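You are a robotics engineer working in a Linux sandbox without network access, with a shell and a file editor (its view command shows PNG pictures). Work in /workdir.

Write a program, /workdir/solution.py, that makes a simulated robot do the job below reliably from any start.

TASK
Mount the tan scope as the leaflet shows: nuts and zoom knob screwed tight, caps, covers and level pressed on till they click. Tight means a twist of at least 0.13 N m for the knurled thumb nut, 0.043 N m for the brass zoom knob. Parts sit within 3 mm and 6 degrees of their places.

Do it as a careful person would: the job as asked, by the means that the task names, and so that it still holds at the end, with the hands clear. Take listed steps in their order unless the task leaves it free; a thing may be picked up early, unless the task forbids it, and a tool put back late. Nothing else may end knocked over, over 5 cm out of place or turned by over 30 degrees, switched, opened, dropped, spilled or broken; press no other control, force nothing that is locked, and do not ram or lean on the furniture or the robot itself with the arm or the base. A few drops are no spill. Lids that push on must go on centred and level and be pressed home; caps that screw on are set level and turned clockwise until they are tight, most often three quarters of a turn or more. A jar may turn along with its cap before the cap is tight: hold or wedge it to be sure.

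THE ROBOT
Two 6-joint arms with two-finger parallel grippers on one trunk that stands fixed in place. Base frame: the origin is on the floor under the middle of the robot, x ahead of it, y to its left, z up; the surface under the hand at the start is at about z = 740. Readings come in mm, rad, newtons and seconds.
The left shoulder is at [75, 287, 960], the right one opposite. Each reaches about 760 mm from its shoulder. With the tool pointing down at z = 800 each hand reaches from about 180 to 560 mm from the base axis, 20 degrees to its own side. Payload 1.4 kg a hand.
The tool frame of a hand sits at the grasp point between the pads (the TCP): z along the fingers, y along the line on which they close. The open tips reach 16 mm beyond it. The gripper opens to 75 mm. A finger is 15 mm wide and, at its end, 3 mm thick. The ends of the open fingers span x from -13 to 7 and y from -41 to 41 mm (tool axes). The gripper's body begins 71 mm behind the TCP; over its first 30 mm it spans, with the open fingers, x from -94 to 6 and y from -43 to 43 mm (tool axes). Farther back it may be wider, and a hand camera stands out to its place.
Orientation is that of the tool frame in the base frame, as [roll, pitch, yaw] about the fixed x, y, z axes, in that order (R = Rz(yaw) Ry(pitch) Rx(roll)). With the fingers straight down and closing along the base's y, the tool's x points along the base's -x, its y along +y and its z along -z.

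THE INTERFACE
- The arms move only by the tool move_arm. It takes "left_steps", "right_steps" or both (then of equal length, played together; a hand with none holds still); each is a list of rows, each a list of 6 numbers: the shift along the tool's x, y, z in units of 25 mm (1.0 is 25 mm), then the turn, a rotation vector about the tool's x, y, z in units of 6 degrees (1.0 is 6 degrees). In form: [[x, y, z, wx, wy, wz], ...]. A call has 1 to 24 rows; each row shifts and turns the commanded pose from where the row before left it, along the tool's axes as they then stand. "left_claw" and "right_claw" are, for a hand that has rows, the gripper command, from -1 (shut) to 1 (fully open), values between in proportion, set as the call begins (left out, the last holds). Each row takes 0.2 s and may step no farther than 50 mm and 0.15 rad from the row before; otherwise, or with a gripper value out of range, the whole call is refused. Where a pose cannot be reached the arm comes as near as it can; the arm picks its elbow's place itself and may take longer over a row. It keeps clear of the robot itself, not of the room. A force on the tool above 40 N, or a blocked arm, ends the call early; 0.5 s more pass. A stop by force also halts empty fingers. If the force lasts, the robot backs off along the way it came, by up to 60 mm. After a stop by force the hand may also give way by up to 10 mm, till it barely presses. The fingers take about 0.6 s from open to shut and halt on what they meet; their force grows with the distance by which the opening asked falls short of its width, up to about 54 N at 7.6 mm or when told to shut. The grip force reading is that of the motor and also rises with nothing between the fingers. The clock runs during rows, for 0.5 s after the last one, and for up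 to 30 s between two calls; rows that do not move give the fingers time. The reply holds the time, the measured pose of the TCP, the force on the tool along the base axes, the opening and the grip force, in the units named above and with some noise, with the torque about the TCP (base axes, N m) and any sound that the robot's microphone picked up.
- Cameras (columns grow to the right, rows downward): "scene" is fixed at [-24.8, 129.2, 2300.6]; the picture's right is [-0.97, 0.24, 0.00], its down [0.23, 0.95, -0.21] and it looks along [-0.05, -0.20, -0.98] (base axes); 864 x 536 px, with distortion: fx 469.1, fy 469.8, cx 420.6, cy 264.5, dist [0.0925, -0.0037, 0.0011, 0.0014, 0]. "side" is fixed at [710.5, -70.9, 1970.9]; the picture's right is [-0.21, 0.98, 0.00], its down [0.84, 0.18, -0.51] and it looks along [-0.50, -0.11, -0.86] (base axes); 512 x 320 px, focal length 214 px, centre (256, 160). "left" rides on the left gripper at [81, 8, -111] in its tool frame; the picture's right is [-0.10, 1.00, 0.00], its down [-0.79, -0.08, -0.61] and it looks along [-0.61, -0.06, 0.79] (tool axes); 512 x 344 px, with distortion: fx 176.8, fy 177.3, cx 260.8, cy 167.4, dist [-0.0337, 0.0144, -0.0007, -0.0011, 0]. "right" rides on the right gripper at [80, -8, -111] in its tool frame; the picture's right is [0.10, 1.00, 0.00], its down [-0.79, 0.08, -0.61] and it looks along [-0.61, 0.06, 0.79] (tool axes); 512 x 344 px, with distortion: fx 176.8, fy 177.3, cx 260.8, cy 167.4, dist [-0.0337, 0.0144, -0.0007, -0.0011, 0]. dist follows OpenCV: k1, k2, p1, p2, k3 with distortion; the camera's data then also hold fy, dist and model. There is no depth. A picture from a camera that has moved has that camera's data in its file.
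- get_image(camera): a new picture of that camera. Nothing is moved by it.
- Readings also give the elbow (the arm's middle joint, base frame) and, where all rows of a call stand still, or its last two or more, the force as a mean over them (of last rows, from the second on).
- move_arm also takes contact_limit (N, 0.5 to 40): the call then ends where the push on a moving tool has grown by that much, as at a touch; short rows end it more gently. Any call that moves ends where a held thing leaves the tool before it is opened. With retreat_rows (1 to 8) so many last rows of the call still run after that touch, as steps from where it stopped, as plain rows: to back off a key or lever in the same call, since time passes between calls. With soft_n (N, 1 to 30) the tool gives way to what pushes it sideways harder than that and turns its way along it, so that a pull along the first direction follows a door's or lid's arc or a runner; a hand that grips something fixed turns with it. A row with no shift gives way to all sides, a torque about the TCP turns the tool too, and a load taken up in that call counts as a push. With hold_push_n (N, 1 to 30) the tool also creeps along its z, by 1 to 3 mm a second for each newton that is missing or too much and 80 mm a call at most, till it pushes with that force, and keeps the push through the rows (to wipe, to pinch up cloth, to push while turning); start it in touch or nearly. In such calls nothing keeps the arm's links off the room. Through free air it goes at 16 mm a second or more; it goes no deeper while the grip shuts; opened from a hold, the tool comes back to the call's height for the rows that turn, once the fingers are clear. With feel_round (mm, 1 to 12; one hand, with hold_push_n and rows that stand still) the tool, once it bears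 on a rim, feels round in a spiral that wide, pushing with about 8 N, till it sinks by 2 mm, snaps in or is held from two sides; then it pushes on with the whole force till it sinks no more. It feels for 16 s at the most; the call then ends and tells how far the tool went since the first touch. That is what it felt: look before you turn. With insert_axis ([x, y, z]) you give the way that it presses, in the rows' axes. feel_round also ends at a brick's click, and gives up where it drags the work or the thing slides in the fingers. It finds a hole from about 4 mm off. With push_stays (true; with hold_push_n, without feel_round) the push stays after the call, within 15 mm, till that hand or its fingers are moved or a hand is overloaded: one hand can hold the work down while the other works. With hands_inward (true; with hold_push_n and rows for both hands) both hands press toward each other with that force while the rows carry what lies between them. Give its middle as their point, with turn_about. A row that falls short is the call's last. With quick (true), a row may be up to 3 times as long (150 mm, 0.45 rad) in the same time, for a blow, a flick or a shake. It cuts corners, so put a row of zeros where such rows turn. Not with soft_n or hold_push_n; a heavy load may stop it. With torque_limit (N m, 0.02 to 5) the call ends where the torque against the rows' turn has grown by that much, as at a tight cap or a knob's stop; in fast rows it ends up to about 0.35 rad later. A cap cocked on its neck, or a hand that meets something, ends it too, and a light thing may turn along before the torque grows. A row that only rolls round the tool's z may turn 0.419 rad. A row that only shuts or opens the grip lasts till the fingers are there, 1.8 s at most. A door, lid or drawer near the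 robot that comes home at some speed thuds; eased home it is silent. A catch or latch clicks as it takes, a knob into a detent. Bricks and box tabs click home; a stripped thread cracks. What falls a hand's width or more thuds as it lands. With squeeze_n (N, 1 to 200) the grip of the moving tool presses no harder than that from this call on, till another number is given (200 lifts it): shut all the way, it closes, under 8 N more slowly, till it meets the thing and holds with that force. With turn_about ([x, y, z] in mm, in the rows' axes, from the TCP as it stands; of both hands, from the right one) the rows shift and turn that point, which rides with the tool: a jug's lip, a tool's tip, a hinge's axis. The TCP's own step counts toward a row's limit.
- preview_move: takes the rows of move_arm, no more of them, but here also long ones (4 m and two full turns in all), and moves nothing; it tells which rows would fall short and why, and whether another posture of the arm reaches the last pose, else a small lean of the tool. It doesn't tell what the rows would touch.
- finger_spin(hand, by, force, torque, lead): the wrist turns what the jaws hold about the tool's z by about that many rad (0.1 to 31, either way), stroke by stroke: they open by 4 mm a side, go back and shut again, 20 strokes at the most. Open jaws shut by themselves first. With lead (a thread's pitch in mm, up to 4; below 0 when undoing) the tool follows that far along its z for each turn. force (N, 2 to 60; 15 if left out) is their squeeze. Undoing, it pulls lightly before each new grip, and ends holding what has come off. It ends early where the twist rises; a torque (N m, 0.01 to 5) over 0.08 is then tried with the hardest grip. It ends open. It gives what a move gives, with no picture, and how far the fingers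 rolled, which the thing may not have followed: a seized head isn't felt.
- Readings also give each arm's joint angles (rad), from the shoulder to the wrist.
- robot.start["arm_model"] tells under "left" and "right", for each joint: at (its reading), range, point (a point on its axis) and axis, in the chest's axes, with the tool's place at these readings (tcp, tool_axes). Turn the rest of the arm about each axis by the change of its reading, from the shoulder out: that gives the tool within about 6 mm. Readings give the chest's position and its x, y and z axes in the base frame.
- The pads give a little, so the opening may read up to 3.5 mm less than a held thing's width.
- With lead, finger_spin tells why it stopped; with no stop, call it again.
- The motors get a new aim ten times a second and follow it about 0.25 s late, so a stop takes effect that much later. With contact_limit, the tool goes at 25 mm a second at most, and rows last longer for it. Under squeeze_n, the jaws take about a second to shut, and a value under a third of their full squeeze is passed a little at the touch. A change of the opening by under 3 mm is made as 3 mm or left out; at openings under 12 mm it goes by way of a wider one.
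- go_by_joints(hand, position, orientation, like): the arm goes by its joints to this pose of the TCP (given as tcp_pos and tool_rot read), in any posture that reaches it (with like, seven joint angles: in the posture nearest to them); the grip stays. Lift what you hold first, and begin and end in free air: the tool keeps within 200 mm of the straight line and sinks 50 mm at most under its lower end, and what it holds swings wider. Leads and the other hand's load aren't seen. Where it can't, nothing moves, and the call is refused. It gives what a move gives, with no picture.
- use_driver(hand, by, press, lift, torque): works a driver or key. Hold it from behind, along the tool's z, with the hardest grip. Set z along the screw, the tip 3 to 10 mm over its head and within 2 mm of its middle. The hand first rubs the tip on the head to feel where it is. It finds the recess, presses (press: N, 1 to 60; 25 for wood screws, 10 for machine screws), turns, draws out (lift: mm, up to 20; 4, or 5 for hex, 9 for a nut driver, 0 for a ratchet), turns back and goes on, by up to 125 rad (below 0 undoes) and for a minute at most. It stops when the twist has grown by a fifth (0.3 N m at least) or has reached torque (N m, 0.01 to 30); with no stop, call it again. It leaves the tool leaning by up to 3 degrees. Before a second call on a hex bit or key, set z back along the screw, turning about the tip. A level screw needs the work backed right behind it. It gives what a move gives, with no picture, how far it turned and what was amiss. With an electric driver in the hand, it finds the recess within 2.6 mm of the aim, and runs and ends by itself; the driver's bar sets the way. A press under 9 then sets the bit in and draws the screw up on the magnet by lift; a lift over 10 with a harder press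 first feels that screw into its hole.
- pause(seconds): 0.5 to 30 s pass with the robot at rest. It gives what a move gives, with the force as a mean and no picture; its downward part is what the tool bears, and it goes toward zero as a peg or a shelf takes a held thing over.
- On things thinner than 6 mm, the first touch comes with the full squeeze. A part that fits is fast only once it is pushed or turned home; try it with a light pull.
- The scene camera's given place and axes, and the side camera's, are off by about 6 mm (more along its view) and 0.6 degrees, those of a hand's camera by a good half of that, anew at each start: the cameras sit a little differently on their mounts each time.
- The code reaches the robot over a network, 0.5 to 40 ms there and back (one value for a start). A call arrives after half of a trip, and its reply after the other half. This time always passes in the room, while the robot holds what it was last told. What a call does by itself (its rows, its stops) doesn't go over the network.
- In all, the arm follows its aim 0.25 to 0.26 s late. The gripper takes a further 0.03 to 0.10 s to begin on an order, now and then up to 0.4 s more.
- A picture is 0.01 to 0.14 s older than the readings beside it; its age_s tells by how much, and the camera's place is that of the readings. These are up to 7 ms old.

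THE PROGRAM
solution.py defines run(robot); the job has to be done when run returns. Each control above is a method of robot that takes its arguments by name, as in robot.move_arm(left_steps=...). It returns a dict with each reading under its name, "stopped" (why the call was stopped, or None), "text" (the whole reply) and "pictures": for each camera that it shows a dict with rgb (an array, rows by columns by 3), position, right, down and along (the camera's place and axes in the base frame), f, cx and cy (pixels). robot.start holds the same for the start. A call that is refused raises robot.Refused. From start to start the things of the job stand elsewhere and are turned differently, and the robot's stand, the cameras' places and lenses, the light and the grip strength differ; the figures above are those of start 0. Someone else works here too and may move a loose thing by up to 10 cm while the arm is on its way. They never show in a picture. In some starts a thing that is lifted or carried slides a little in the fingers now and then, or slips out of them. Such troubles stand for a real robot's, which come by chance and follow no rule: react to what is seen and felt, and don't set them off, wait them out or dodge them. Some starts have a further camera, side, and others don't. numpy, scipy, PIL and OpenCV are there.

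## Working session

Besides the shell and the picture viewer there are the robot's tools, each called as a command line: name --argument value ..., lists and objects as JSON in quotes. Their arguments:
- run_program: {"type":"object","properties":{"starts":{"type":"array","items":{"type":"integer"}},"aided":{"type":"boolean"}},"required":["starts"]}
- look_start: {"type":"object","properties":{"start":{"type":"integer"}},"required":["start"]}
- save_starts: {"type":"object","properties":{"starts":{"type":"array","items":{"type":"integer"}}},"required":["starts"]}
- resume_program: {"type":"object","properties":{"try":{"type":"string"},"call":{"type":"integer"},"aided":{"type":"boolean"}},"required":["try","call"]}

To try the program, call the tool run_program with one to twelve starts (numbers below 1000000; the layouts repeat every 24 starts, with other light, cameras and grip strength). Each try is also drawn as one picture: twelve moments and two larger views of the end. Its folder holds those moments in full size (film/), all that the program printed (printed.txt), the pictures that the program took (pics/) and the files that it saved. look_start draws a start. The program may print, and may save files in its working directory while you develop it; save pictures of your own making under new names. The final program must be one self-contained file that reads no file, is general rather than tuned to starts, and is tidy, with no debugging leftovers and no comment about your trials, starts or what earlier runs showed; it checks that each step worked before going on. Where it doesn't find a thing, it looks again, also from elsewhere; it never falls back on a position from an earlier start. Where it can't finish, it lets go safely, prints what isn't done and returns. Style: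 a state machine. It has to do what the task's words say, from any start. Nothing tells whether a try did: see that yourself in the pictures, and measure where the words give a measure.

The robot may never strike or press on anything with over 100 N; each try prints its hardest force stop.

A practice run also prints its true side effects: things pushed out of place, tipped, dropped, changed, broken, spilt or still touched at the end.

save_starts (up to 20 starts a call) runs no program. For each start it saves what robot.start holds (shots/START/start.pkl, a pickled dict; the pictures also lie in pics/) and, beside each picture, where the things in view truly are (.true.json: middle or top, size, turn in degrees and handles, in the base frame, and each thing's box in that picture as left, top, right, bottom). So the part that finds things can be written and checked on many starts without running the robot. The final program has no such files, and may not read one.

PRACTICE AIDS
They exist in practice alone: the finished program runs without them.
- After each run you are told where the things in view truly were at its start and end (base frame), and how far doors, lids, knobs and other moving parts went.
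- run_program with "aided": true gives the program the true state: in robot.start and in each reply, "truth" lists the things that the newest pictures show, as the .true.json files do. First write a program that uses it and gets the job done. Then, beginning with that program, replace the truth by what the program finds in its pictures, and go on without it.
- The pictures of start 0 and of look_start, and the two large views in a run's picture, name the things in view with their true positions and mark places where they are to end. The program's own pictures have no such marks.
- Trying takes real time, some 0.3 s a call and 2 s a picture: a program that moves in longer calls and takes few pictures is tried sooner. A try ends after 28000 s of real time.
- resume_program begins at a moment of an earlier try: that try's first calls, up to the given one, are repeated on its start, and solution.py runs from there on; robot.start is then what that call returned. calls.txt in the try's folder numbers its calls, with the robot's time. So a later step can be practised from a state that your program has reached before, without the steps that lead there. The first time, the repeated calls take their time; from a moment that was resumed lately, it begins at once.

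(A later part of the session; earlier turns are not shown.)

```bash
cd /workdir; wc -l src/*; ls dev; ls runs | tail -20
```

```text
    91 src/a_geom.py
   229 src/b_mesh.py
   158 src/c_shapes.py
   330 src/d_vision.py
    76 src/e_kinematics.py
   165 src/f_belief.py
   164 src/g_arm.py
   200 src/h_world.py
   215 src/i_search.py
   267 src/j_plan.py
    84 src/k_kit.py
   192 src/l_skills.py
   333 src/m_job.py
  2504 total
P.pkl
all.py
ba.py
colours.py
e1.py
e2.py
e3.py
e4.py
errm.py
fake.py
fitall.py
fitfinger.py
harness.py
lg.sh
lib0.py
mk.sh
mont.py
ov.py
pm.py
show.py
sub.py
t1.py
t10.py
t11.py
t12.py
t13.py
t14.py
t2.py
t3.py
t4.py
t5.py
t6.py
t7.py
t8.py
t9.py
tr.py
wrap.py
x1.py
x2.py
x3.py
x4.py
x5.py
x6.py
x7.py
x8.py
x9.py
xlib.py
zoom.py
009_start1
010_start1
011_start1
012_start1
013_start1
014_start1
015_start1
016_start1
017_start1
018_start1
019_start1
020_start1
021_start1
021_start2
021_start7
022_start1
023_start1
023_start2
023_start7
023_start8
```

```bash
cd /workdir; cat src/m_job.py
```

```text
# ---------------------------------------------------------------------------
# The job
# ---------------------------------------------------------------------------

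# Places in the board's frame to look at, each with the camera's distance.
OVERVIEWS = [((x, y, 0), 280) for y in (230, -230) for x in (-70, 110)]
CLOSE_VIEWS = [((x, y, 0), 220) for y in (370, 80, -80, -370) for x in (-130, 20, 170)]
# Offsets to try when a part lands on the rim of its seat.
AIMS = [np.zeros(2)] * 2 + [rot(Z, 137.5 * k)[:2, 0] * 0.75 * math.sqrt(k) for k in range(1, 11)]
MOST_TROUBLES = 8


class Job:
    """The state machine: each state is a method that gives the next one."""

    def __init__(self, robot):
        self.robot, self.world = robot, World(robot)
        self.todo, self.mounted = list(STEPS), {}
        self.views, self.cleared, self.layings = [], set(), []
        self.arm = self.part = self.move = self.descent = None
        self.troubles = 0

    def run(self, state=None):
        state = state or self.find_board
        while state:
            try:
                state = state()
            except (Trouble, self.robot.Refused) as trouble:
                print("Trouble:", trouble)
                self.troubles += 1
                state = self.recover if self.troubles < MOST_TROUBLES else self.give_up
                if self.troubles > MOST_TROUBLES + 2:
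                    break
        for step in self.todo:
            print("Not done:", step.name)

    # Helpers

    def host_of(self, step):
        return self.world.jig if step.host == "jig" else self.world.part(step.host)

    def seat_of(self, step):
        """Where a step's part is to go, once its host has been mounted."""
        before = [other for other in self.todo if other.kind == step.host]
        return (self.seat_of(before[0]) if before else self.host_of(step).pose) @ step.seat

    def loose_parts(self):
        return [part for part in self.world.parts if part not in self.mounted.values()]

    def ways(self, part):
        return [(arm, grip) for arm in self.world.arms for grip in grips_of(part.kind)]

    def sweep(self, arm, tool, opening=None):
        self.arm = arm
        path = route(self.world, arm, tool, opening or arm.hand.opening)
        if len(path) > 1 and not arm.sweep(path, opening=opening):
            raise Trouble("the %s arm was stopped on its way" % arm.side)

    def park(self, arm):
        tool = pose((270, 450 * arm.sign, 1010), hand_axes(20 * arm.sign, 10))
        if arm.miss(tool) > 50:
            self.sweep(arm, tool)

    def travel(self, arm, tool, opening=None):
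        self.park(self.world.other(arm))
        self.sweep(arm, tool, opening)

    def view_of(self, place, distance, watch=()):
        """A view of a place in the board's frame, as a list: it is empty where no hand can get there."""
        arm, tool = vantage(self.world, apply(self.world.board.pose, place), distance)
        if not arm:
            return []
        self.travel(arm, tool, WIDEST)
        return [self.world.look(arm, watch)]

    def grip_tool(self, back):
        take = self.move.take
        frame = self.part.mesh.nearest_spin(self.part.pose, take.frame)
        return frame @ inverse(take.frame) @ take.tool @ pose((0, 0, -back))

    def held_grip(self):
        """The planned grip, with the part as it really sits in the fingers."""
        grip = self.move.grip
        return Grip(inverse(self.part.local), grip.point, grip.width, play=grip.opening - grip.width)

    def let_go(self, host, local, spread):
        arm = self.arm
        arm.fingers(self.move.grip.opening)
        arm.held, arm.links.load, self.descent = None, 0.0, None
        self.part.set(host, local, spread)
        arm.glide(arm.tool @ pose((0, 0, -BACK_OFF)), 8)

    def is_at(self, part, frame):
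        return norm(part.pose[:3, 3] - frame[:3, 3]) < 2.6 and part.mesh.turn_between(part.pose, frame) < 5.5

    # Finding things

    def find_board(self):
        world = self.world
        pictures = [Picture(self.robot.start["pictures"][arm.side]) for arm in world.arms]
        for lean in (0, 15, -15, 0):
            if world.locate_board(pictures):
                for arm, picture in zip(world.arms, pictures):
                    world.look(arm, picture=picture)
                return self.survey
            for arm in world.arms:
                self.sweep(arm, pose((300, 190 * arm.sign, 1080), hand_axes(0, lean)))
            pictures = [arm.picture() for arm in world.arms]
        print("The work board is nowhere to be seen.")
        return self.give_up

    def survey(self):
        views = [view for station in OVERVIEWS for view in self.view_of(*station)]
        for station in CLOSE_VIEWS:
            if discover(self.world, views, self.world.parts):
                return self.choose
            views += self.view_of(*station)
        return self.search

    def search(self):
        """Looks for the missing parts: first where they were last seen, then all over the board."""
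        world = self.world
        missing = [part for part in world.parts if not part.found]
        stations = [(world.on_board(part)[:3, 3] * (1, 1, 0), 250) for part in missing if part.parent]
        for station in stations + OVERVIEWS + CLOSE_VIEWS:
            if discover(world, self.view_of(*station), [part for part in missing if not part.found]):
                return self.choose
        print("Not found:", ", ".join(part.kind for part in missing if not part.found))
        return self.give_up

    # Planning

    def choose(self):
        world = self.world
        if not all(part.found for part in world.parts):
            return self.search
        if not self.todo:
            return self.inspect
        step = self.todo[0]
        if step in self.mounted:
            return self.tighten
        plans = (self.plan_clearing(step) if step.kind == "scope" else []) or self.plan_step(step)
        if not plans:
            raise Trouble("no way to take the %s to its place" % step.kind)
        self.part, self.move = min(plans, key=lambda plan: plan[1].cost)
        return self.approach

    def plan_step(self, step):
        """Moves for a step. A part that lies awkwardly may first be laid down somewhere better."""
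        sites, plans, bound = {}, [], 30.0
        for part in self.loose_parts():
            if part.kind == step.kind:
                clearance = Clearance(self.world, [part])
                sites[part] = Source(clearance, part), Seat(clearance, step, self.seat_of(step))
                move = plan_move(self.ways(part), *sites[part], bound)
                if move:
                    plans, bound = [(part, move)], move.cost
        for part, (source, seat) in sites.items():
            if bound > 9 and step.kind != "scope" and self.layings.count(part) < 3:
                stops = free_sites(self.world, part, source.clearance)
                move = plan_detour(self.ways(part), source, stops, seat, bound - 3)
                if move:
                    plans, bound = [(part, move)], move.cost + 3
        return plans

    def plan_clearing(self, step):
        """A move for a part that would be hard to get at once the scope is in the jig."""
        world, scope = self.world, self.world.part("scope")
        mounted = [(scope.mesh, self.seat_of(step))]
        for part in set(self.loose_parts()) - self.cleared - {scope}:
            ways, later = self.ways(part), Clearance(world, [part, scope], mounted)
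            cost = least_cost(ways, Source(later, part), 30)
            source = Source(Clearance(world, [part]), part)
            if cost > 6 and least_cost(ways, source, 30) < cost - 3 and part not in self.layings:
                own = next(own for own in self.todo if own.kind == part.kind)
                stops = free_sites(world, part, Clearance(world, [part], mounted))
                move = plan_detour(ways, source, stops, Seat(later, own, self.seat_of(own)), 30)
                if move:
                    return [(part, move)]
            self.cleared.add(part)
        return []

    # Taking a part

    def approach(self):
        world, part, arm = self.world, self.part, self.move.arm
        planned = world.on_board(part)
        self.travel(arm, self.grip_tool(BACK_OFF), self.move.grip.opening)
        there = confirm(world, world.look(arm, [part]), part)
        now = world.on_board(part)
        if there and norm(now[:3, 3] - planned[:3, 3]) < 4 and part.mesh.turn_between(now, planned) < 9:
            return self.grasp
        self.troubles += 0.5
        if self.troubles > MOST_TROUBLES:
            raise Trouble("the %s doesn't stay in sight" % part.kind)
        return self.choose

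    def grasp(self):
        world, part, arm, grip = self.world, self.part, self.arm, self.move.grip
        arm.settle(self.grip_tool(13), 3, 2)
        world.look(arm, [part])
        arm.glide(self.grip_tool(0), 6)
        if arm.miss(self.grip_tool(0)) > 6 or arm.settle(self.grip_tool(0)) > 4:
            raise Trouble("the fingers can't get round the %s" % part.kind)
        if not -4 < arm.fingers(0, squeeze_n=200) - grip.width < 2.5:
            raise Trouble("the fingers missed the %s" % part.kind)
        arm.pick_up(part, grip)
        arm.glide(shifted(arm.tool, BACK_OFF * Z), 8)
        world.look(arm)
        if not arm.grips():
            raise Trouble("the %s slipped out" % part.kind)
        return self.carry if isinstance(self.move.site, Seat) else self.set_aside

    def set_aside(self):
        """Lays the held part down on a free spot of the board."""
        world, part, arm = self.world, self.part, self.arm
        scope, clearance = world.part("scope"), Clearance(world)
        sites = [] if isinstance(self.move.site, Seat) else [self.move.site]
        grip = self.held_grip()
        stance = sites and sites[0].stance(arm, grip)
        if not stance:
            stances = [site.stance(arm, grip) for site in free_sites(world, part, clearance)]
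            stance = min(filter(None, stances), key=lambda stance: stance.cost, default=self.move.take)
        self.descent = descent = Descent(world, arm, world.board, stance.frame, Z, 3)
        self.travel(arm, descent.tool(BACK_OFF))
        descent.look()
        descent.hover(10)
        descent.slide(-8)
        descent.relax()
        self.let_go(world.board, descent.rest, LYING)
        self.layings.append(part)
        confirm(world, world.look(arm, [part]), part)
        return self.choose

    # Mounting it

    def carry(self):
        world, arm, step = self.world, self.arm, self.todo[0]
        seat = self.seat_of(step)
        stance = Seat(Clearance(world), step, seat).stance(arm, self.held_grip())
        if not stance and travel_of(twist_between(self.part.local, inverse(self.move.grip.local))) > 15:
            return self.set_aside
        stance = stance or self.move.leave
        frame = self.part.mesh.nearest_spin(seat, stance.frame)
        site = self.move.site if stance is self.move.leave else None
        self.drop = apply(inverse(site.seat if site else seat), stance.frame[:3, 3])[2]
        self.descent = Descent(world, arm, self.host_of(step), frame, seat[:3, 2], step.entry)
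        self.travel(arm, self.descent.tool(step.entry + 15))
        self.descent.look()
        return self.insert

    def insert(self):
        step, descent = self.todo[0], self.descent
        for descent.aim in AIMS:
            descent.hover(step.entry + 5)
            if descent.enter(step, self.drop):
                return self.release
        raise Trouble("the %s doesn't go on" % step.name)

    def release(self):
        step, part = self.todo[0], self.part
        host, local = self.descent.host, self.descent.rest @ pose((0, 0, self.drop if step.thread else 0))
        self.let_go(host, local, spreads(1.5, 2.5))
        view = self.world.look(self.arm, [part])
        if not self.is_at(part, host.pose @ local) and not (step.snaps or step.twist):
            part.hand_to(self.world.board)
            confirm(self.world, view, part)
            raise Trouble("the %s doesn't sit right" % step.name)
        self.mounted[step] = part
        if step.kind != "scope":
            part.set(host, local, spreads(0.5, 1))
        return self.tighten if step.thread else self.next_step

    def tighten(self):
        step = self.todo[0]
        world, part = self.world, self.mounted[step]
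        turning = Turning(world, part, self.host_of(step), step)
        arm = turning.arm
        self.travel(arm, turning.tool(turning.yaw, BACK_OFF), turning.grip.opening)
        world.look(arm)
        arm.settle(turning.tool(turning.yaw, 13), 3, 2)
        world.look(arm)
        arm.settle(turning.tool(turning.yaw))
        turning.tighten()
        arm.glide(turning.tool(turning.yaw, BACK_OFF), 8)
        part.loosen(spreads((0.3, 0.3, 2), 0.5))
        turning.look()
        return self.next_step

    def next_step(self):
        self.todo.pop(0)
        self.troubles = 0
        return self.choose

    # Ending, and mending

    def inspect(self):
        for place in ((0, 80, 40), (0, -80, 40)):
            self.view_of(place, 220, self.world.parts)
        return self.finish

    def recover(self):
        """Gets the hand clear, and goes on from what can be seen and felt."""
        arm, part = self.arm, self.part
        if arm.held and arm.grips():
            if self.descent:
                self.descent.slide(max(self.descent.entry + 15, self.descent.height))
            self.descent = None
            return self.set_aside
        if arm.held:
            part.hand_to(self.world.board)
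            part.found = False
            arm.held, arm.links.load, self.descent = None, 0.0, None
        arm.command = arm.links.reading
        arm.fingers(min(arm.hand.opening + 12, WIDEST))
        arm.glide(arm.tool @ pose((0, 0, -BACK_OFF)), 8)
        view = self.world.look(arm, [part])
        if part and part.found and part not in self.mounted.values():
            confirm(self.world, view, part)
        return self.choose

    def give_up(self):
        if self.arm and self.arm.held and self.arm.grips():
            self.set_aside()
        return self.finish

    def finish(self):
        for arm in self.world.arms:
            self.park(arm)


def run(robot):
    Job(robot).run()
```

```bash
cd /workdir; cat src/a_geom.py src/b_mesh.py src/c_shapes.py
```

```text
import functools
import itertools
import math

import cv2
import numpy as np
from scipy.spatial import ConvexHull, KDTree
from scipy.spatial.transform import Rotation

# ---------------------------------------------------------------------------
# Rigid motions. Poses are 4 x 4 matrices, lengths are millimetres.
# ---------------------------------------------------------------------------

DEG = math.pi / 180
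X, Y, Z = np.eye(3)
DOWN = np.diag([-1.0, 1.0, -1.0])


def norm(v):
    return float(np.linalg.norm(v))


def unit(v):
    v = np.asarray(v, float)
    return v / np.maximum(np.linalg.norm(v, axis=-1, keepdims=True), 1e-12)


def turn(vector):
    """Rotation matrix of a rotation vector."""
    return cv2.Rodrigues(np.array(vector, float))[0]


def rotvec(matrix):
    return Rotation.from_matrix(matrix[:3, :3]).as_rotvec()


def rot(axis, degrees):
    return turn(np.asarray(axis) * degrees * DEG)


def pose(position=(0, 0, 0), rotation=None):
    result = np.eye(4)
    result[:3, 3] = position
    if rotation is not None:
        result[:3, :3] = rotation
    return result


def inverse(frame):
    return pose(-frame[:3, :3].T @ frame[:3, 3], frame[:3, :3].T)


def apply(frame, points):
    return np.asarray(points, float) @ frame[:3, :3].T + frame[:3, 3]


def shifted(frame, shift):
    return pose(frame[:3, 3] + shift, frame[:3, :3])


def nudged(frame, twist):
    """The frame shifted and turned about its own origin, along the outer axes."""
    return pose(frame[:3, 3] + twist[:3], turn(twist[3:]) @ frame[:3, :3])


def twist_between(start, end):
    return np.r_[end[:3, 3] - start[:3, 3], rotvec(end[:3, :3] @ start[:3, :3].T)]


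def travel_of(twist):
    """How far a twist moves things, a turn counted at a hand's length."""
    return norm(twist[:3]) + 150 * norm(twist[3:])


def angle_between(a, b):
    return math.degrees(math.acos(np.clip(unit(a) @ unit(b), -1, 1)))


def align(a, b):
    """Smallest rotation that takes direction a to direction b."""
    axis = np.cross(unit(a), unit(b))
    if norm(axis) < 1e-9:
        axis = np.cross(a, X if abs(unit(a)[0]) < 0.9 else Y)
    return rot(unit(axis), angle_between(a, b))


def hand_axes(yaw=0.0, lean=0.0, side=0.0):
    """Tool axes: fingers down, leaned away from the camera, then yawed."""
    return rot(Z, yaw) @ rot(Y, -lean) @ rot(X, side) @ DOWN


# ---------------------------------------------------------------------------
# Triangle meshes
# ---------------------------------------------------------------------------

# Each material under neutral light: its colour, how much its brightness and its hue vary,
# and how strongly its brightness flickers from pixel to pixel.
LOOKS = {
    "unknown": ((115, 112, 108), 9.0, 9.0, 8),
    "table": ((160, 124, 84), 0.26, 0.05, 9),
    "green": ((127, 142, 119), 0.20, 0.025, 5),
    "black": ((37, 37, 38), 0.33, 0.05, 6),
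    "steel": ((106, 107, 108), 0.42, 0.04, 35),
    "plate": ((89, 91, 94), 0.30, 0.035, 5),
    "tan": ((125, 102, 68), 0.27, 0.04, 7),
    "brass": ((114, 88, 28), 0.32, 0.09, 14),
    "orange": ((132, 60, 23), 0.36, 0.11, 7),
    "red": ((120, 37, 32), 0.30, 0.12, 7),
    "lime": ((165, 185, 72), 0.25, 0.12, 12),
    "wood": ((112, 88, 56), 0.36, 0.05, 7),
    "finger": ((42, 41, 37), 0.42, 0.07, 5),
    "hole": ((18, 17, 17), 0.45, 0.15, 6),
    "label": ((165, 158, 146), 0.30, 0.05, 20),
}
MATERIAL = {name: index for index, name in enumerate(LOOKS)}


class Solid:
    """Triangles with one material each; 'quiet' solids hide things but give no edges."""

    def __init__(self, vertices, faces, materials, quiet=False):
        self.vertices = np.array(vertices, float)
        self.faces = np.array(faces, int)
        self.materials = np.array([MATERIAL[name] for name in materials])
        self.quiet = quiet

    def at(self, position=(0, 0, 0), rotation=None):
        self.vertices = apply(pose(position, rotation), self.vertices)
        return self


def lathe(profile, material, sides=32, quiet=False):
    """Solid of revolution about z; the (radius, z) profile runs anticlockwise."""
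    names = [material] * (len(profile) - 1) if isinstance(material, str) else material
    angles = np.arange(sides) * 2 * math.pi / sides
    vertices, rings = [], []
    for radius, height in profile:
        count = sides if radius > 0 else 1
        rings.append(len(vertices) + np.arange(sides + 1) % count)
        vertices += [(radius * math.cos(a), radius * math.sin(a), height) for a in angles[:count]]
    faces, materials = [], []
    for low, high, name in zip(rings, rings[1:], names):
        for k in range(sides):
            for face in ((low[k], low[k + 1], high[k + 1]), (low[k], high[k + 1], high[k])):
                if len(set(face)) == 3:
                    faces.append(face)
                    materials.append(name)
    return Solid(vertices, faces, materials, quiet)


def rod(radius, low, high, material, sides=24, quiet=False):
    return lathe([(0, low), (radius, low), (radius, high), (0, high)], material, sides, quiet)


def ear_triangles(outline):
    """Triangulates a simple anticlockwise polygon."""
    def area(a, b, c):
        return (b[0] - a[0]) * (c[1] - a[1]) - (b[1] - a[1]) * (c[0] - a[0])

    left, triangles = list(range(len(outline))), []
    while len(left) > 3:
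        for k in range(len(left)):
            ear = left[k - 2], left[k - 1], left[k]
            a, b, c = (outline[i] for i in ear)
            others = (outline[i] for i in left if i not in ear)
            if area(a, b, c) > 1e-6 and not any(
                    min(area(a, b, p), area(b, c, p), area(c, a, p)) > -1e-6 for p in others):
                break
        triangles.append(ear)
        left.remove(ear[1])
    return triangles + [tuple(left)]


def prism(outline, low, high, material, quiet=False):
    """An anticlockwise (x, z) outline drawn out along y; the two ends may be lists."""
    n = len(outline)
    lows, highs = np.broadcast_to(low, n), np.broadcast_to(high, n)
    vertices = [(x, y, z) for ends in (lows, highs) for (x, z), y in zip(outline, ends)]
    faces = []
    for a, b, c in ear_triangles(outline):
        faces += [(a, b, c), (n + a, n + c, n + b)]
    for a in range(n):
        b = (a + 1) % n
        faces += [(a, n + a, n + b), (a, n + b, b)]
    return Solid(vertices, faces, [material] * len(faces), quiet)


def block(xs, ys, zs, material, quiet=False):
    outline = [(xs[0], zs[0]), (xs[1], zs[0]), (xs[1], zs[1]), (xs[0], zs[1])]
    return prism(outline, ys[0], ys[1], material, quiet)


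def loft(sections, material, quiet=False):
    """A solid through rectangles (z, x from, x to, y from, y to), lowest z first."""
    vertices = [(x, y, z) for z, x0, x1, y0, y1 in sections
                for x, y in ((x0, y0), (x1, y0), (x1, y1), (x0, y1))]
    top = len(vertices) - 4
    faces = [(0, 2, 1), (0, 3, 2), (top, top + 1, top + 2), (top, top + 2, top + 3)]
    for base, k in itertools.product(range(0, top, 4), range(4)):
        a, b = base + k, base + (k + 1) % 4
        faces += [(a, b, b + 4), (a, b + 4, a + 4)]
    return Solid(vertices, faces, [material] * len(faces), quiet)


def arc(radius, start, end, centre_z=0.0, steps=12):
    return [(radius * math.cos(a), centre_z + radius * math.sin(a))
            for a in np.linspace(start, end, steps + 1)]


class Mesh:
    """Several solids as one shape, with the edges that can show in a picture."""

    def __init__(self, solids, folds=1, swell=0.25):
        """folds: in how many equal ways it can be turned about z; swell: by how many
        pixels its outline may seem too wide or too narrow."""
        self.spins = np.array([pose(rotation=rot(Z, 360 * k / folds)) for k in range(folds)])
        self.round, self.swell = folds > 2, swell
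        starts = np.cumsum([0] + [len(solid.vertices) for solid in solids])
        self.vertices = np.vstack([solid.vertices for solid in solids])
        self.faces = np.vstack([solid.faces + start for solid, start in zip(solids, starts)])
        self.materials = np.concatenate([solid.materials for solid in solids])
        quiet = np.concatenate([[solid.quiet] * len(solid.faces) for solid in solids])
        corners = self.vertices[self.faces]
        self.normals = unit(np.cross(corners[:, 1] - corners[:, 0], corners[:, 2] - corners[:, 0]))
        self.centre = (self.vertices.min(0) + self.vertices.max(0)) / 2
        self.radius = np.linalg.norm(self.vertices - self.centre, axis=1).max()
        sides = {}
        for index in np.flatnonzero(~quiet):
            a, b, c = self.faces[index]
            for edge in ((a, b), (b, c), (c, a)):
                sides.setdefault((min(edge), max(edge)), []).append(index)
        table = np.array([edge + tuple(pair) for edge, pair in sides.items() if len(pair) == 2],
                         int).reshape(-1, 4)
        bend = (self.normals[table[:, 2]] * self.normals[table[:, 3]]).sum(1)
        painted = self.materials[table[:, 2]] != self.materials[table[:, 3]]
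        keep = painted | (bend < 0.9999)
        self.edges, self.edge_faces = table[keep, :2], table[keep, 2:]
        self.sharp = (painted | (bend < math.cos(40 * DEG)))[keep]

    def nearest_spin(self, frame, model):
        """Of the frames in which the mesh looks the same, the one turned least from the model."""
        if self.round:
            return pose(frame[:3, 3], align(model[:3, 2], frame[:3, 2]) @ model[:3, :3])
        return max(frame @ self.spins, key=lambda spun: (spun[:3, :3] * model[:3, :3]).sum())

    def turn_between(self, frame, model):
        return norm(twist_between(self.nearest_spin(frame, model), model)[3:]) / DEG

    def hull(self):
        return Hull(self.vertices)

    def colours(self):
        """The materials that cover a good part of it."""
        corners = self.vertices[self.faces]
        areas = np.linalg.norm(np.cross(corners[:, 1] - corners[:, 0], corners[:, 2] - corners[:, 0]), axis=1)
        return np.flatnonzero(np.bincount(self.materials, areas) > 0.16 * areas.sum())

    def cloud(self):
        """Points all over the surface, about 3 mm apart."""
        corners = self.vertices[self.faces]
        longest = np.linalg.norm(corners - np.roll(corners, 1, 1), axis=2).max(1)
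        points = [self.vertices]
        for triangle, count in zip(corners, np.ceil(longest / 2.5).astype(int)):
            a, b = np.triu_indices(count + 1)
            points.append(np.c_[a, b - a, count - b] @ triangle / count)
        points = np.vstack(points)
        return points[np.unique(np.rint(points / 3), axis=0, return_index=True)[1]]

    def rests(self):
        """Poses in which it can lie on the plane z = 0; those that look alike count once."""
        corners = self.vertices[self.faces]
        volumes = np.linalg.det(corners)
        weight_at = volumes @ corners.sum(1) / (4 * volumes.sum())
        found = []
        for plane in np.unique(ConvexHull(self.vertices).equations.round(4), axis=0):
            frame = pose((0, 0, -plane[3]), align(plane[:3], -Z))
            points = apply(frame, self.vertices)
            foot = ConvexHull(points[points[:, 2] < 0.45, :2], qhull_options="QJ")
            margin = -(foot.equations @ np.r_[apply(frame, weight_at)[:2], 1]).max()
            if margin > 0.3 and -plane[3] < 100:
                found.append((margin, frame))
        kept = []
        for _, frame in sorted(found, key=lambda rest: -rest[0]):
            ups = (frame @ self.spins)[:, 2, :3]
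            if all((ups @ other[2, :3]).max() < math.cos(12 * DEG) for other in kept):
                kept.append(frame)
        return kept


class Hull:
    """A convex piece for clearance checks."""

    def __init__(self, points):
        hull = ConvexHull(points)
        self.corners = hull.points[hull.vertices]
        self.planes = np.unique(hull.equations.round(5), axis=0)
        self.low, self.high = self.corners.min(0), self.corners.max(0)

    def gaps(self, points):
        """A lower bound of the distance of each point, a column each; below zero inside."""
        return (self.planes[:, :3] @ points + self.planes[:, 3:]).max(0)

    def distance(self, points, limit):
        """The gap to the nearest point, up to the limit."""
        return self.gaps(within(points, self.low - limit, self.high + limit)).min(initial=limit)


def within(points, low, high):
    """Those of the points, a column each, that lie in a box."""
    return points.compress(((points > low[:, None]) & (points < high[:, None])).all(0), 1)


def box_corners(xs, ys, zs):
    return np.array(list(itertools.product(xs, ys, zs)), float)


# ---------------------------------------------------------------------------
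# The things of the job. The board's frame has its origin on the board's top
# under the middle of the jig; a part goes onto its seat along its own -z.
# ---------------------------------------------------------------------------

BOARD_HALF = np.array([155.0, 430.0])
BOARD_THICKNESS = 12.0
BOARD_RIM = np.array([(x * BOARD_HALF[0], y * BOARD_HALF[1], 0) for side in (-1, 1) for along in np.linspace(-1, 1, 300)
                      for x, y in ((side, along), (along, side))])
PLATE_TOP = 13.8
AXIS_HEIGHT = 60.0
SADDLE_TOP = 59.3
STUD_X, STUD_Y, STUD_TOP = 29.0, 52.0, 75.0
EAR = 6.9
SEAT_TOP = 27.0
BOSS_Y, BOSS_TOP = 92.4, 29.3
ALONG_Y = rot(X, -90)
ROUND = 36


def span(middle, half):
    return middle - half, middle + half


def spot(radius, x, y, z):
    """The dark mouth of a hole."""
    return rod(radius, z - 0.3, z + 0.05, "hole", 16).at((x, y, 0))


def board_shape():
    xs, ys = span(0, BOARD_HALF[0]), span(0, BOARD_HALF[1])
    return Mesh([block(xs, ys, (-BOARD_THICKNESS, -0.1), "wood", quiet=True),
                 block(xs, ys, (-0.2, 0), "green"),
                 block((-152, -136.3), (-416.7, -305.3), (-0.1, 0.1), "label")])


def stands_shape():
    """The pegs, blocks and cradle that the parts are laid out on."""
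    solids = [rod(2.1, 0, 11.7, "wood", 10).at((x, y, 0)) for x in (-70.4, -10.1) for y in (-230.4, -285.4)]
    solids += [block(span(-20, 11.8), span(-370, 11.8), (0, 14), "wood"),
               block(span(101.2, 14.6), span(-371.2, 8.7), (0, 12), "wood"),
               block(span(110, 17), span(215, 11.5), (0, 16), "wood", quiet=True)]
    for place, axes, offset in (((-74, -164, 0), None, 19.3), ((-59, 364, 0), None, 18),
                                ((-70, 281, 0), rot(Z, 90), 14)):
        solids += [block(span(x, 3.5), span(0, 11), (0, 5), "wood", quiet=True).at(place, axes)
                   for x in (-offset, offset)]
    fork = [(-23.4, 0), (23.4, 0), (23.4, 30.3), (15.3, 30.3), (15.3, 19), (-15.3, 19), (-15.3, 30.3), (-23.4, 30.3)]
    solids += [prism(fork, *span(y, 7.8), "wood", quiet=True).at((110, 0, 0)) for y in (153.4, 273.7)]
    return Mesh(solids)


def jig_shape():
    solids = [block(span(0, 45), span(0, 100), (0, PLATE_TOP), "plate"),
              block((-43, -25), (-70, 0), (13.7, 13.9), "label"),
              block(span(0, 10.5), span(0, 84), (PLATE_TOP, 22), "steel", quiet=True),
              block(span(0, 16.8), span(0, 63.7), (18.3, 39.6), "black")]
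    dip = math.asin((AXIS_HEIGHT - SADDLE_TOP) / 15.2)
    saddle = ([(-36, 37), (36, 37), (36, SADDLE_TOP)] + arc(15.2, -dip, dip - math.pi, AXIS_HEIGHT)
              + [(-36, SADDLE_TOP)])
    for y in (-STUD_Y, STUD_Y):
        solids.append(prism(saddle, *span(y, 9.9), "black"))
        solids += [rod(2.4, SADDLE_TOP, STUD_TOP, "steel", 12).at((x, y, 0)) for x in (-STUD_X, STUD_X)]
    return Mesh(solids)


def scope_shape():
    outline = [((0, -154), "hole"), ((23, -154), "hole"), ((23, -161.8), "black"), ((25.7, -161.8), "black"),
               ((25.7, -151.6), "tan"), ((25.7, -120.7), "tan"), ((15, -77.9), "tan"), ((15, 72.1), "tan"),
               ((20.9, 80.9), "tan"), ((20.9, 84.3), "black"), ((22.3, 84.3), "black"), ((22.3, 100.4), "black"),
               ((20.9, 100.4), "tan"), ((20.9, 151.9), "black"), ((20.9, 162.2), "black"),
               ((17.5, 162.2), "hole"), ((17.5, 156), "hole"), ((0, 156), "hole")]
    points, materials = zip(*outline)
    return Mesh([lathe(points, materials, 28).at(rotation=ALONG_Y),
                 block(span(0, 18.2), span(0, 19.4), span(0, 17.8), "tan"),
                 rod(11, 17.8, 32.6, "brass"),
                 rod(8.8, 18.2, 30.2, "brass").at(rotation=rot(Y, -90)),
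                 rod(5.6, 21, BOSS_TOP, "tan", 16).at((0, BOSS_Y, 0)),
                 spot(2.2, 0, BOSS_Y, BOSS_TOP)])


def strap_shape(with_seat):
    inner, outer = math.asin(0.5 / 15.4), math.asin((EAR + 0.5) / 20.6)
    outline = ([(-35.8, 0)] + arc(15.4, math.pi - inner, inner, -0.5) + [(35.8, 0), (35.8, EAR)]
               + arc(20.6, outer, math.pi - outer, -0.5) + [(-35.8, EAR)])
    solids = [prism(outline, -9.8, 9.8, "black")] + [spot(2.7, x, 0, EAR) for x in (-STUD_X, STUD_X)]
    if with_seat:
        solids += [block(span(0, 10.8), span(0, 9.8), (19, SEAT_TOP), "red"), spot(3.5, 0, 0, SEAT_TOP)]
    return Mesh(solids, 2)


def nut_shape():
    profile = [(0, -14.4), (2.5, -14.5), (5.4, -14.5), (5.4, 3), (10.2, 3), (10.2, 14.5), (0, 14.5)]
    return Mesh([lathe(profile, ["hole"] + ["steel"] * 5, 20)], ROUND, swell=0.8)


def knob_shape():
    profile = [(0, -17), (1.9, -17), (1.9, -8), (4.6, -8), (4.6, 0), (7, 0), (7, 17), (0, 17)]
    return Mesh([lathe(profile, ["steel"] * 2 + ["brass"] * 5, 20)], ROUND)


def level_shape():
    return Mesh([block(span(0, 14.6), span(0, 7.6), (8, 19.7), "red"),
                 block(span(0, 11), span(0, 3.3), (18.7, 20.1), "lime"),
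                 rod(3, 0, 8, "black", 12)], 2)


def cup_shape(radius, height, bore, material):
    top = height / 2
    return Mesh([lathe([(0, top - 2.5), (bore, top - 2.5), (bore, -top), (radius, -top), (radius, top), (0, top)],
                       material, 28)], ROUND)


# Sections of one finger: z, x from and to, y from and to, counted from the pad.
FINGER = [(-58, -92, 6, 2, 24), (-42, -55, 6, 1.6, 20), (-11.3, -28.4, 6, 0.7, 7.3), (14.7, -5.6, 6, -0.1, 2.6)]
PALM = (-94, 7), (-65, 65), (-200, -55)


@functools.lru_cache(maxsize=8)
def hand_shape(opening):
    half = opening / 2
    return Mesh([loft([(z, a, b, half + c, half + d) for z, a, b, c, d in FINGER], "finger"),
                 loft([(z, a, b, -half - d, -half - c) for z, a, b, c, d in FINGER], "finger"),
                 block(*PALM, "finger", quiet=True)])


# How many times more room than a fingertip each of the hand's hulls should have.
HULL_MARGINS = np.array([1.5, 1.5, 1.5, 1.5, 1, 1, 2.5, 2.5, 2.5, 2.5])


@functools.lru_cache(maxsize=None)
def hand_hulls(narrow, wide):
    """The room that the fingers sweep between two openings; the palm, the wrist and the camera on its stalk."""
    rings = [box_corners((a, b), (narrow / 2 + c, wide / 2 + d), [z]) for z, a, b, c, d in FINGER]
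    fingers = [Hull(np.vstack(pair) * (1, side, 1)) for pair in zip(rings, rings[1:]) for side in (1, -1)]
    camera = [(x, y, z) for x, z in ((70, -118), (93, -100), (110, -123), (87, -142)) for y in (-26, 26)]
    return fingers + [Hull(box_corners(PALM[0], PALM[1], (-100, -55))),
                      Hull(box_corners((-100, 12), (-56, 56), (-215, -100))),
                      Hull(camera), Hull(box_corners((0, 85), (-22, 22), (-150, -108)))]


SHAPES = {
    "table": Mesh([block((-260, 700), (-900, 900), (-32, -BOARD_THICKNESS), "table", quiet=True)]),
    "board": board_shape(),
    "stands": stands_shape(),
    "jig": jig_shape(),
    "scope": scope_shape(),
    "red strap": strap_shape(True),
    "plain strap": strap_shape(False),
    "nut": nut_shape(),
    "knob": knob_shape(),
    "large cap": cup_shape(16.9, 20, 12, "black"),
    "small cap": cup_shape(14, 19.4, 9.5, "black"),
    "big cover": cup_shape(29, 17.4, 26, "orange"),
    "small cover": cup_shape(23.6, 17.4, 21, "orange"),
    "level": level_shape(),
}
```

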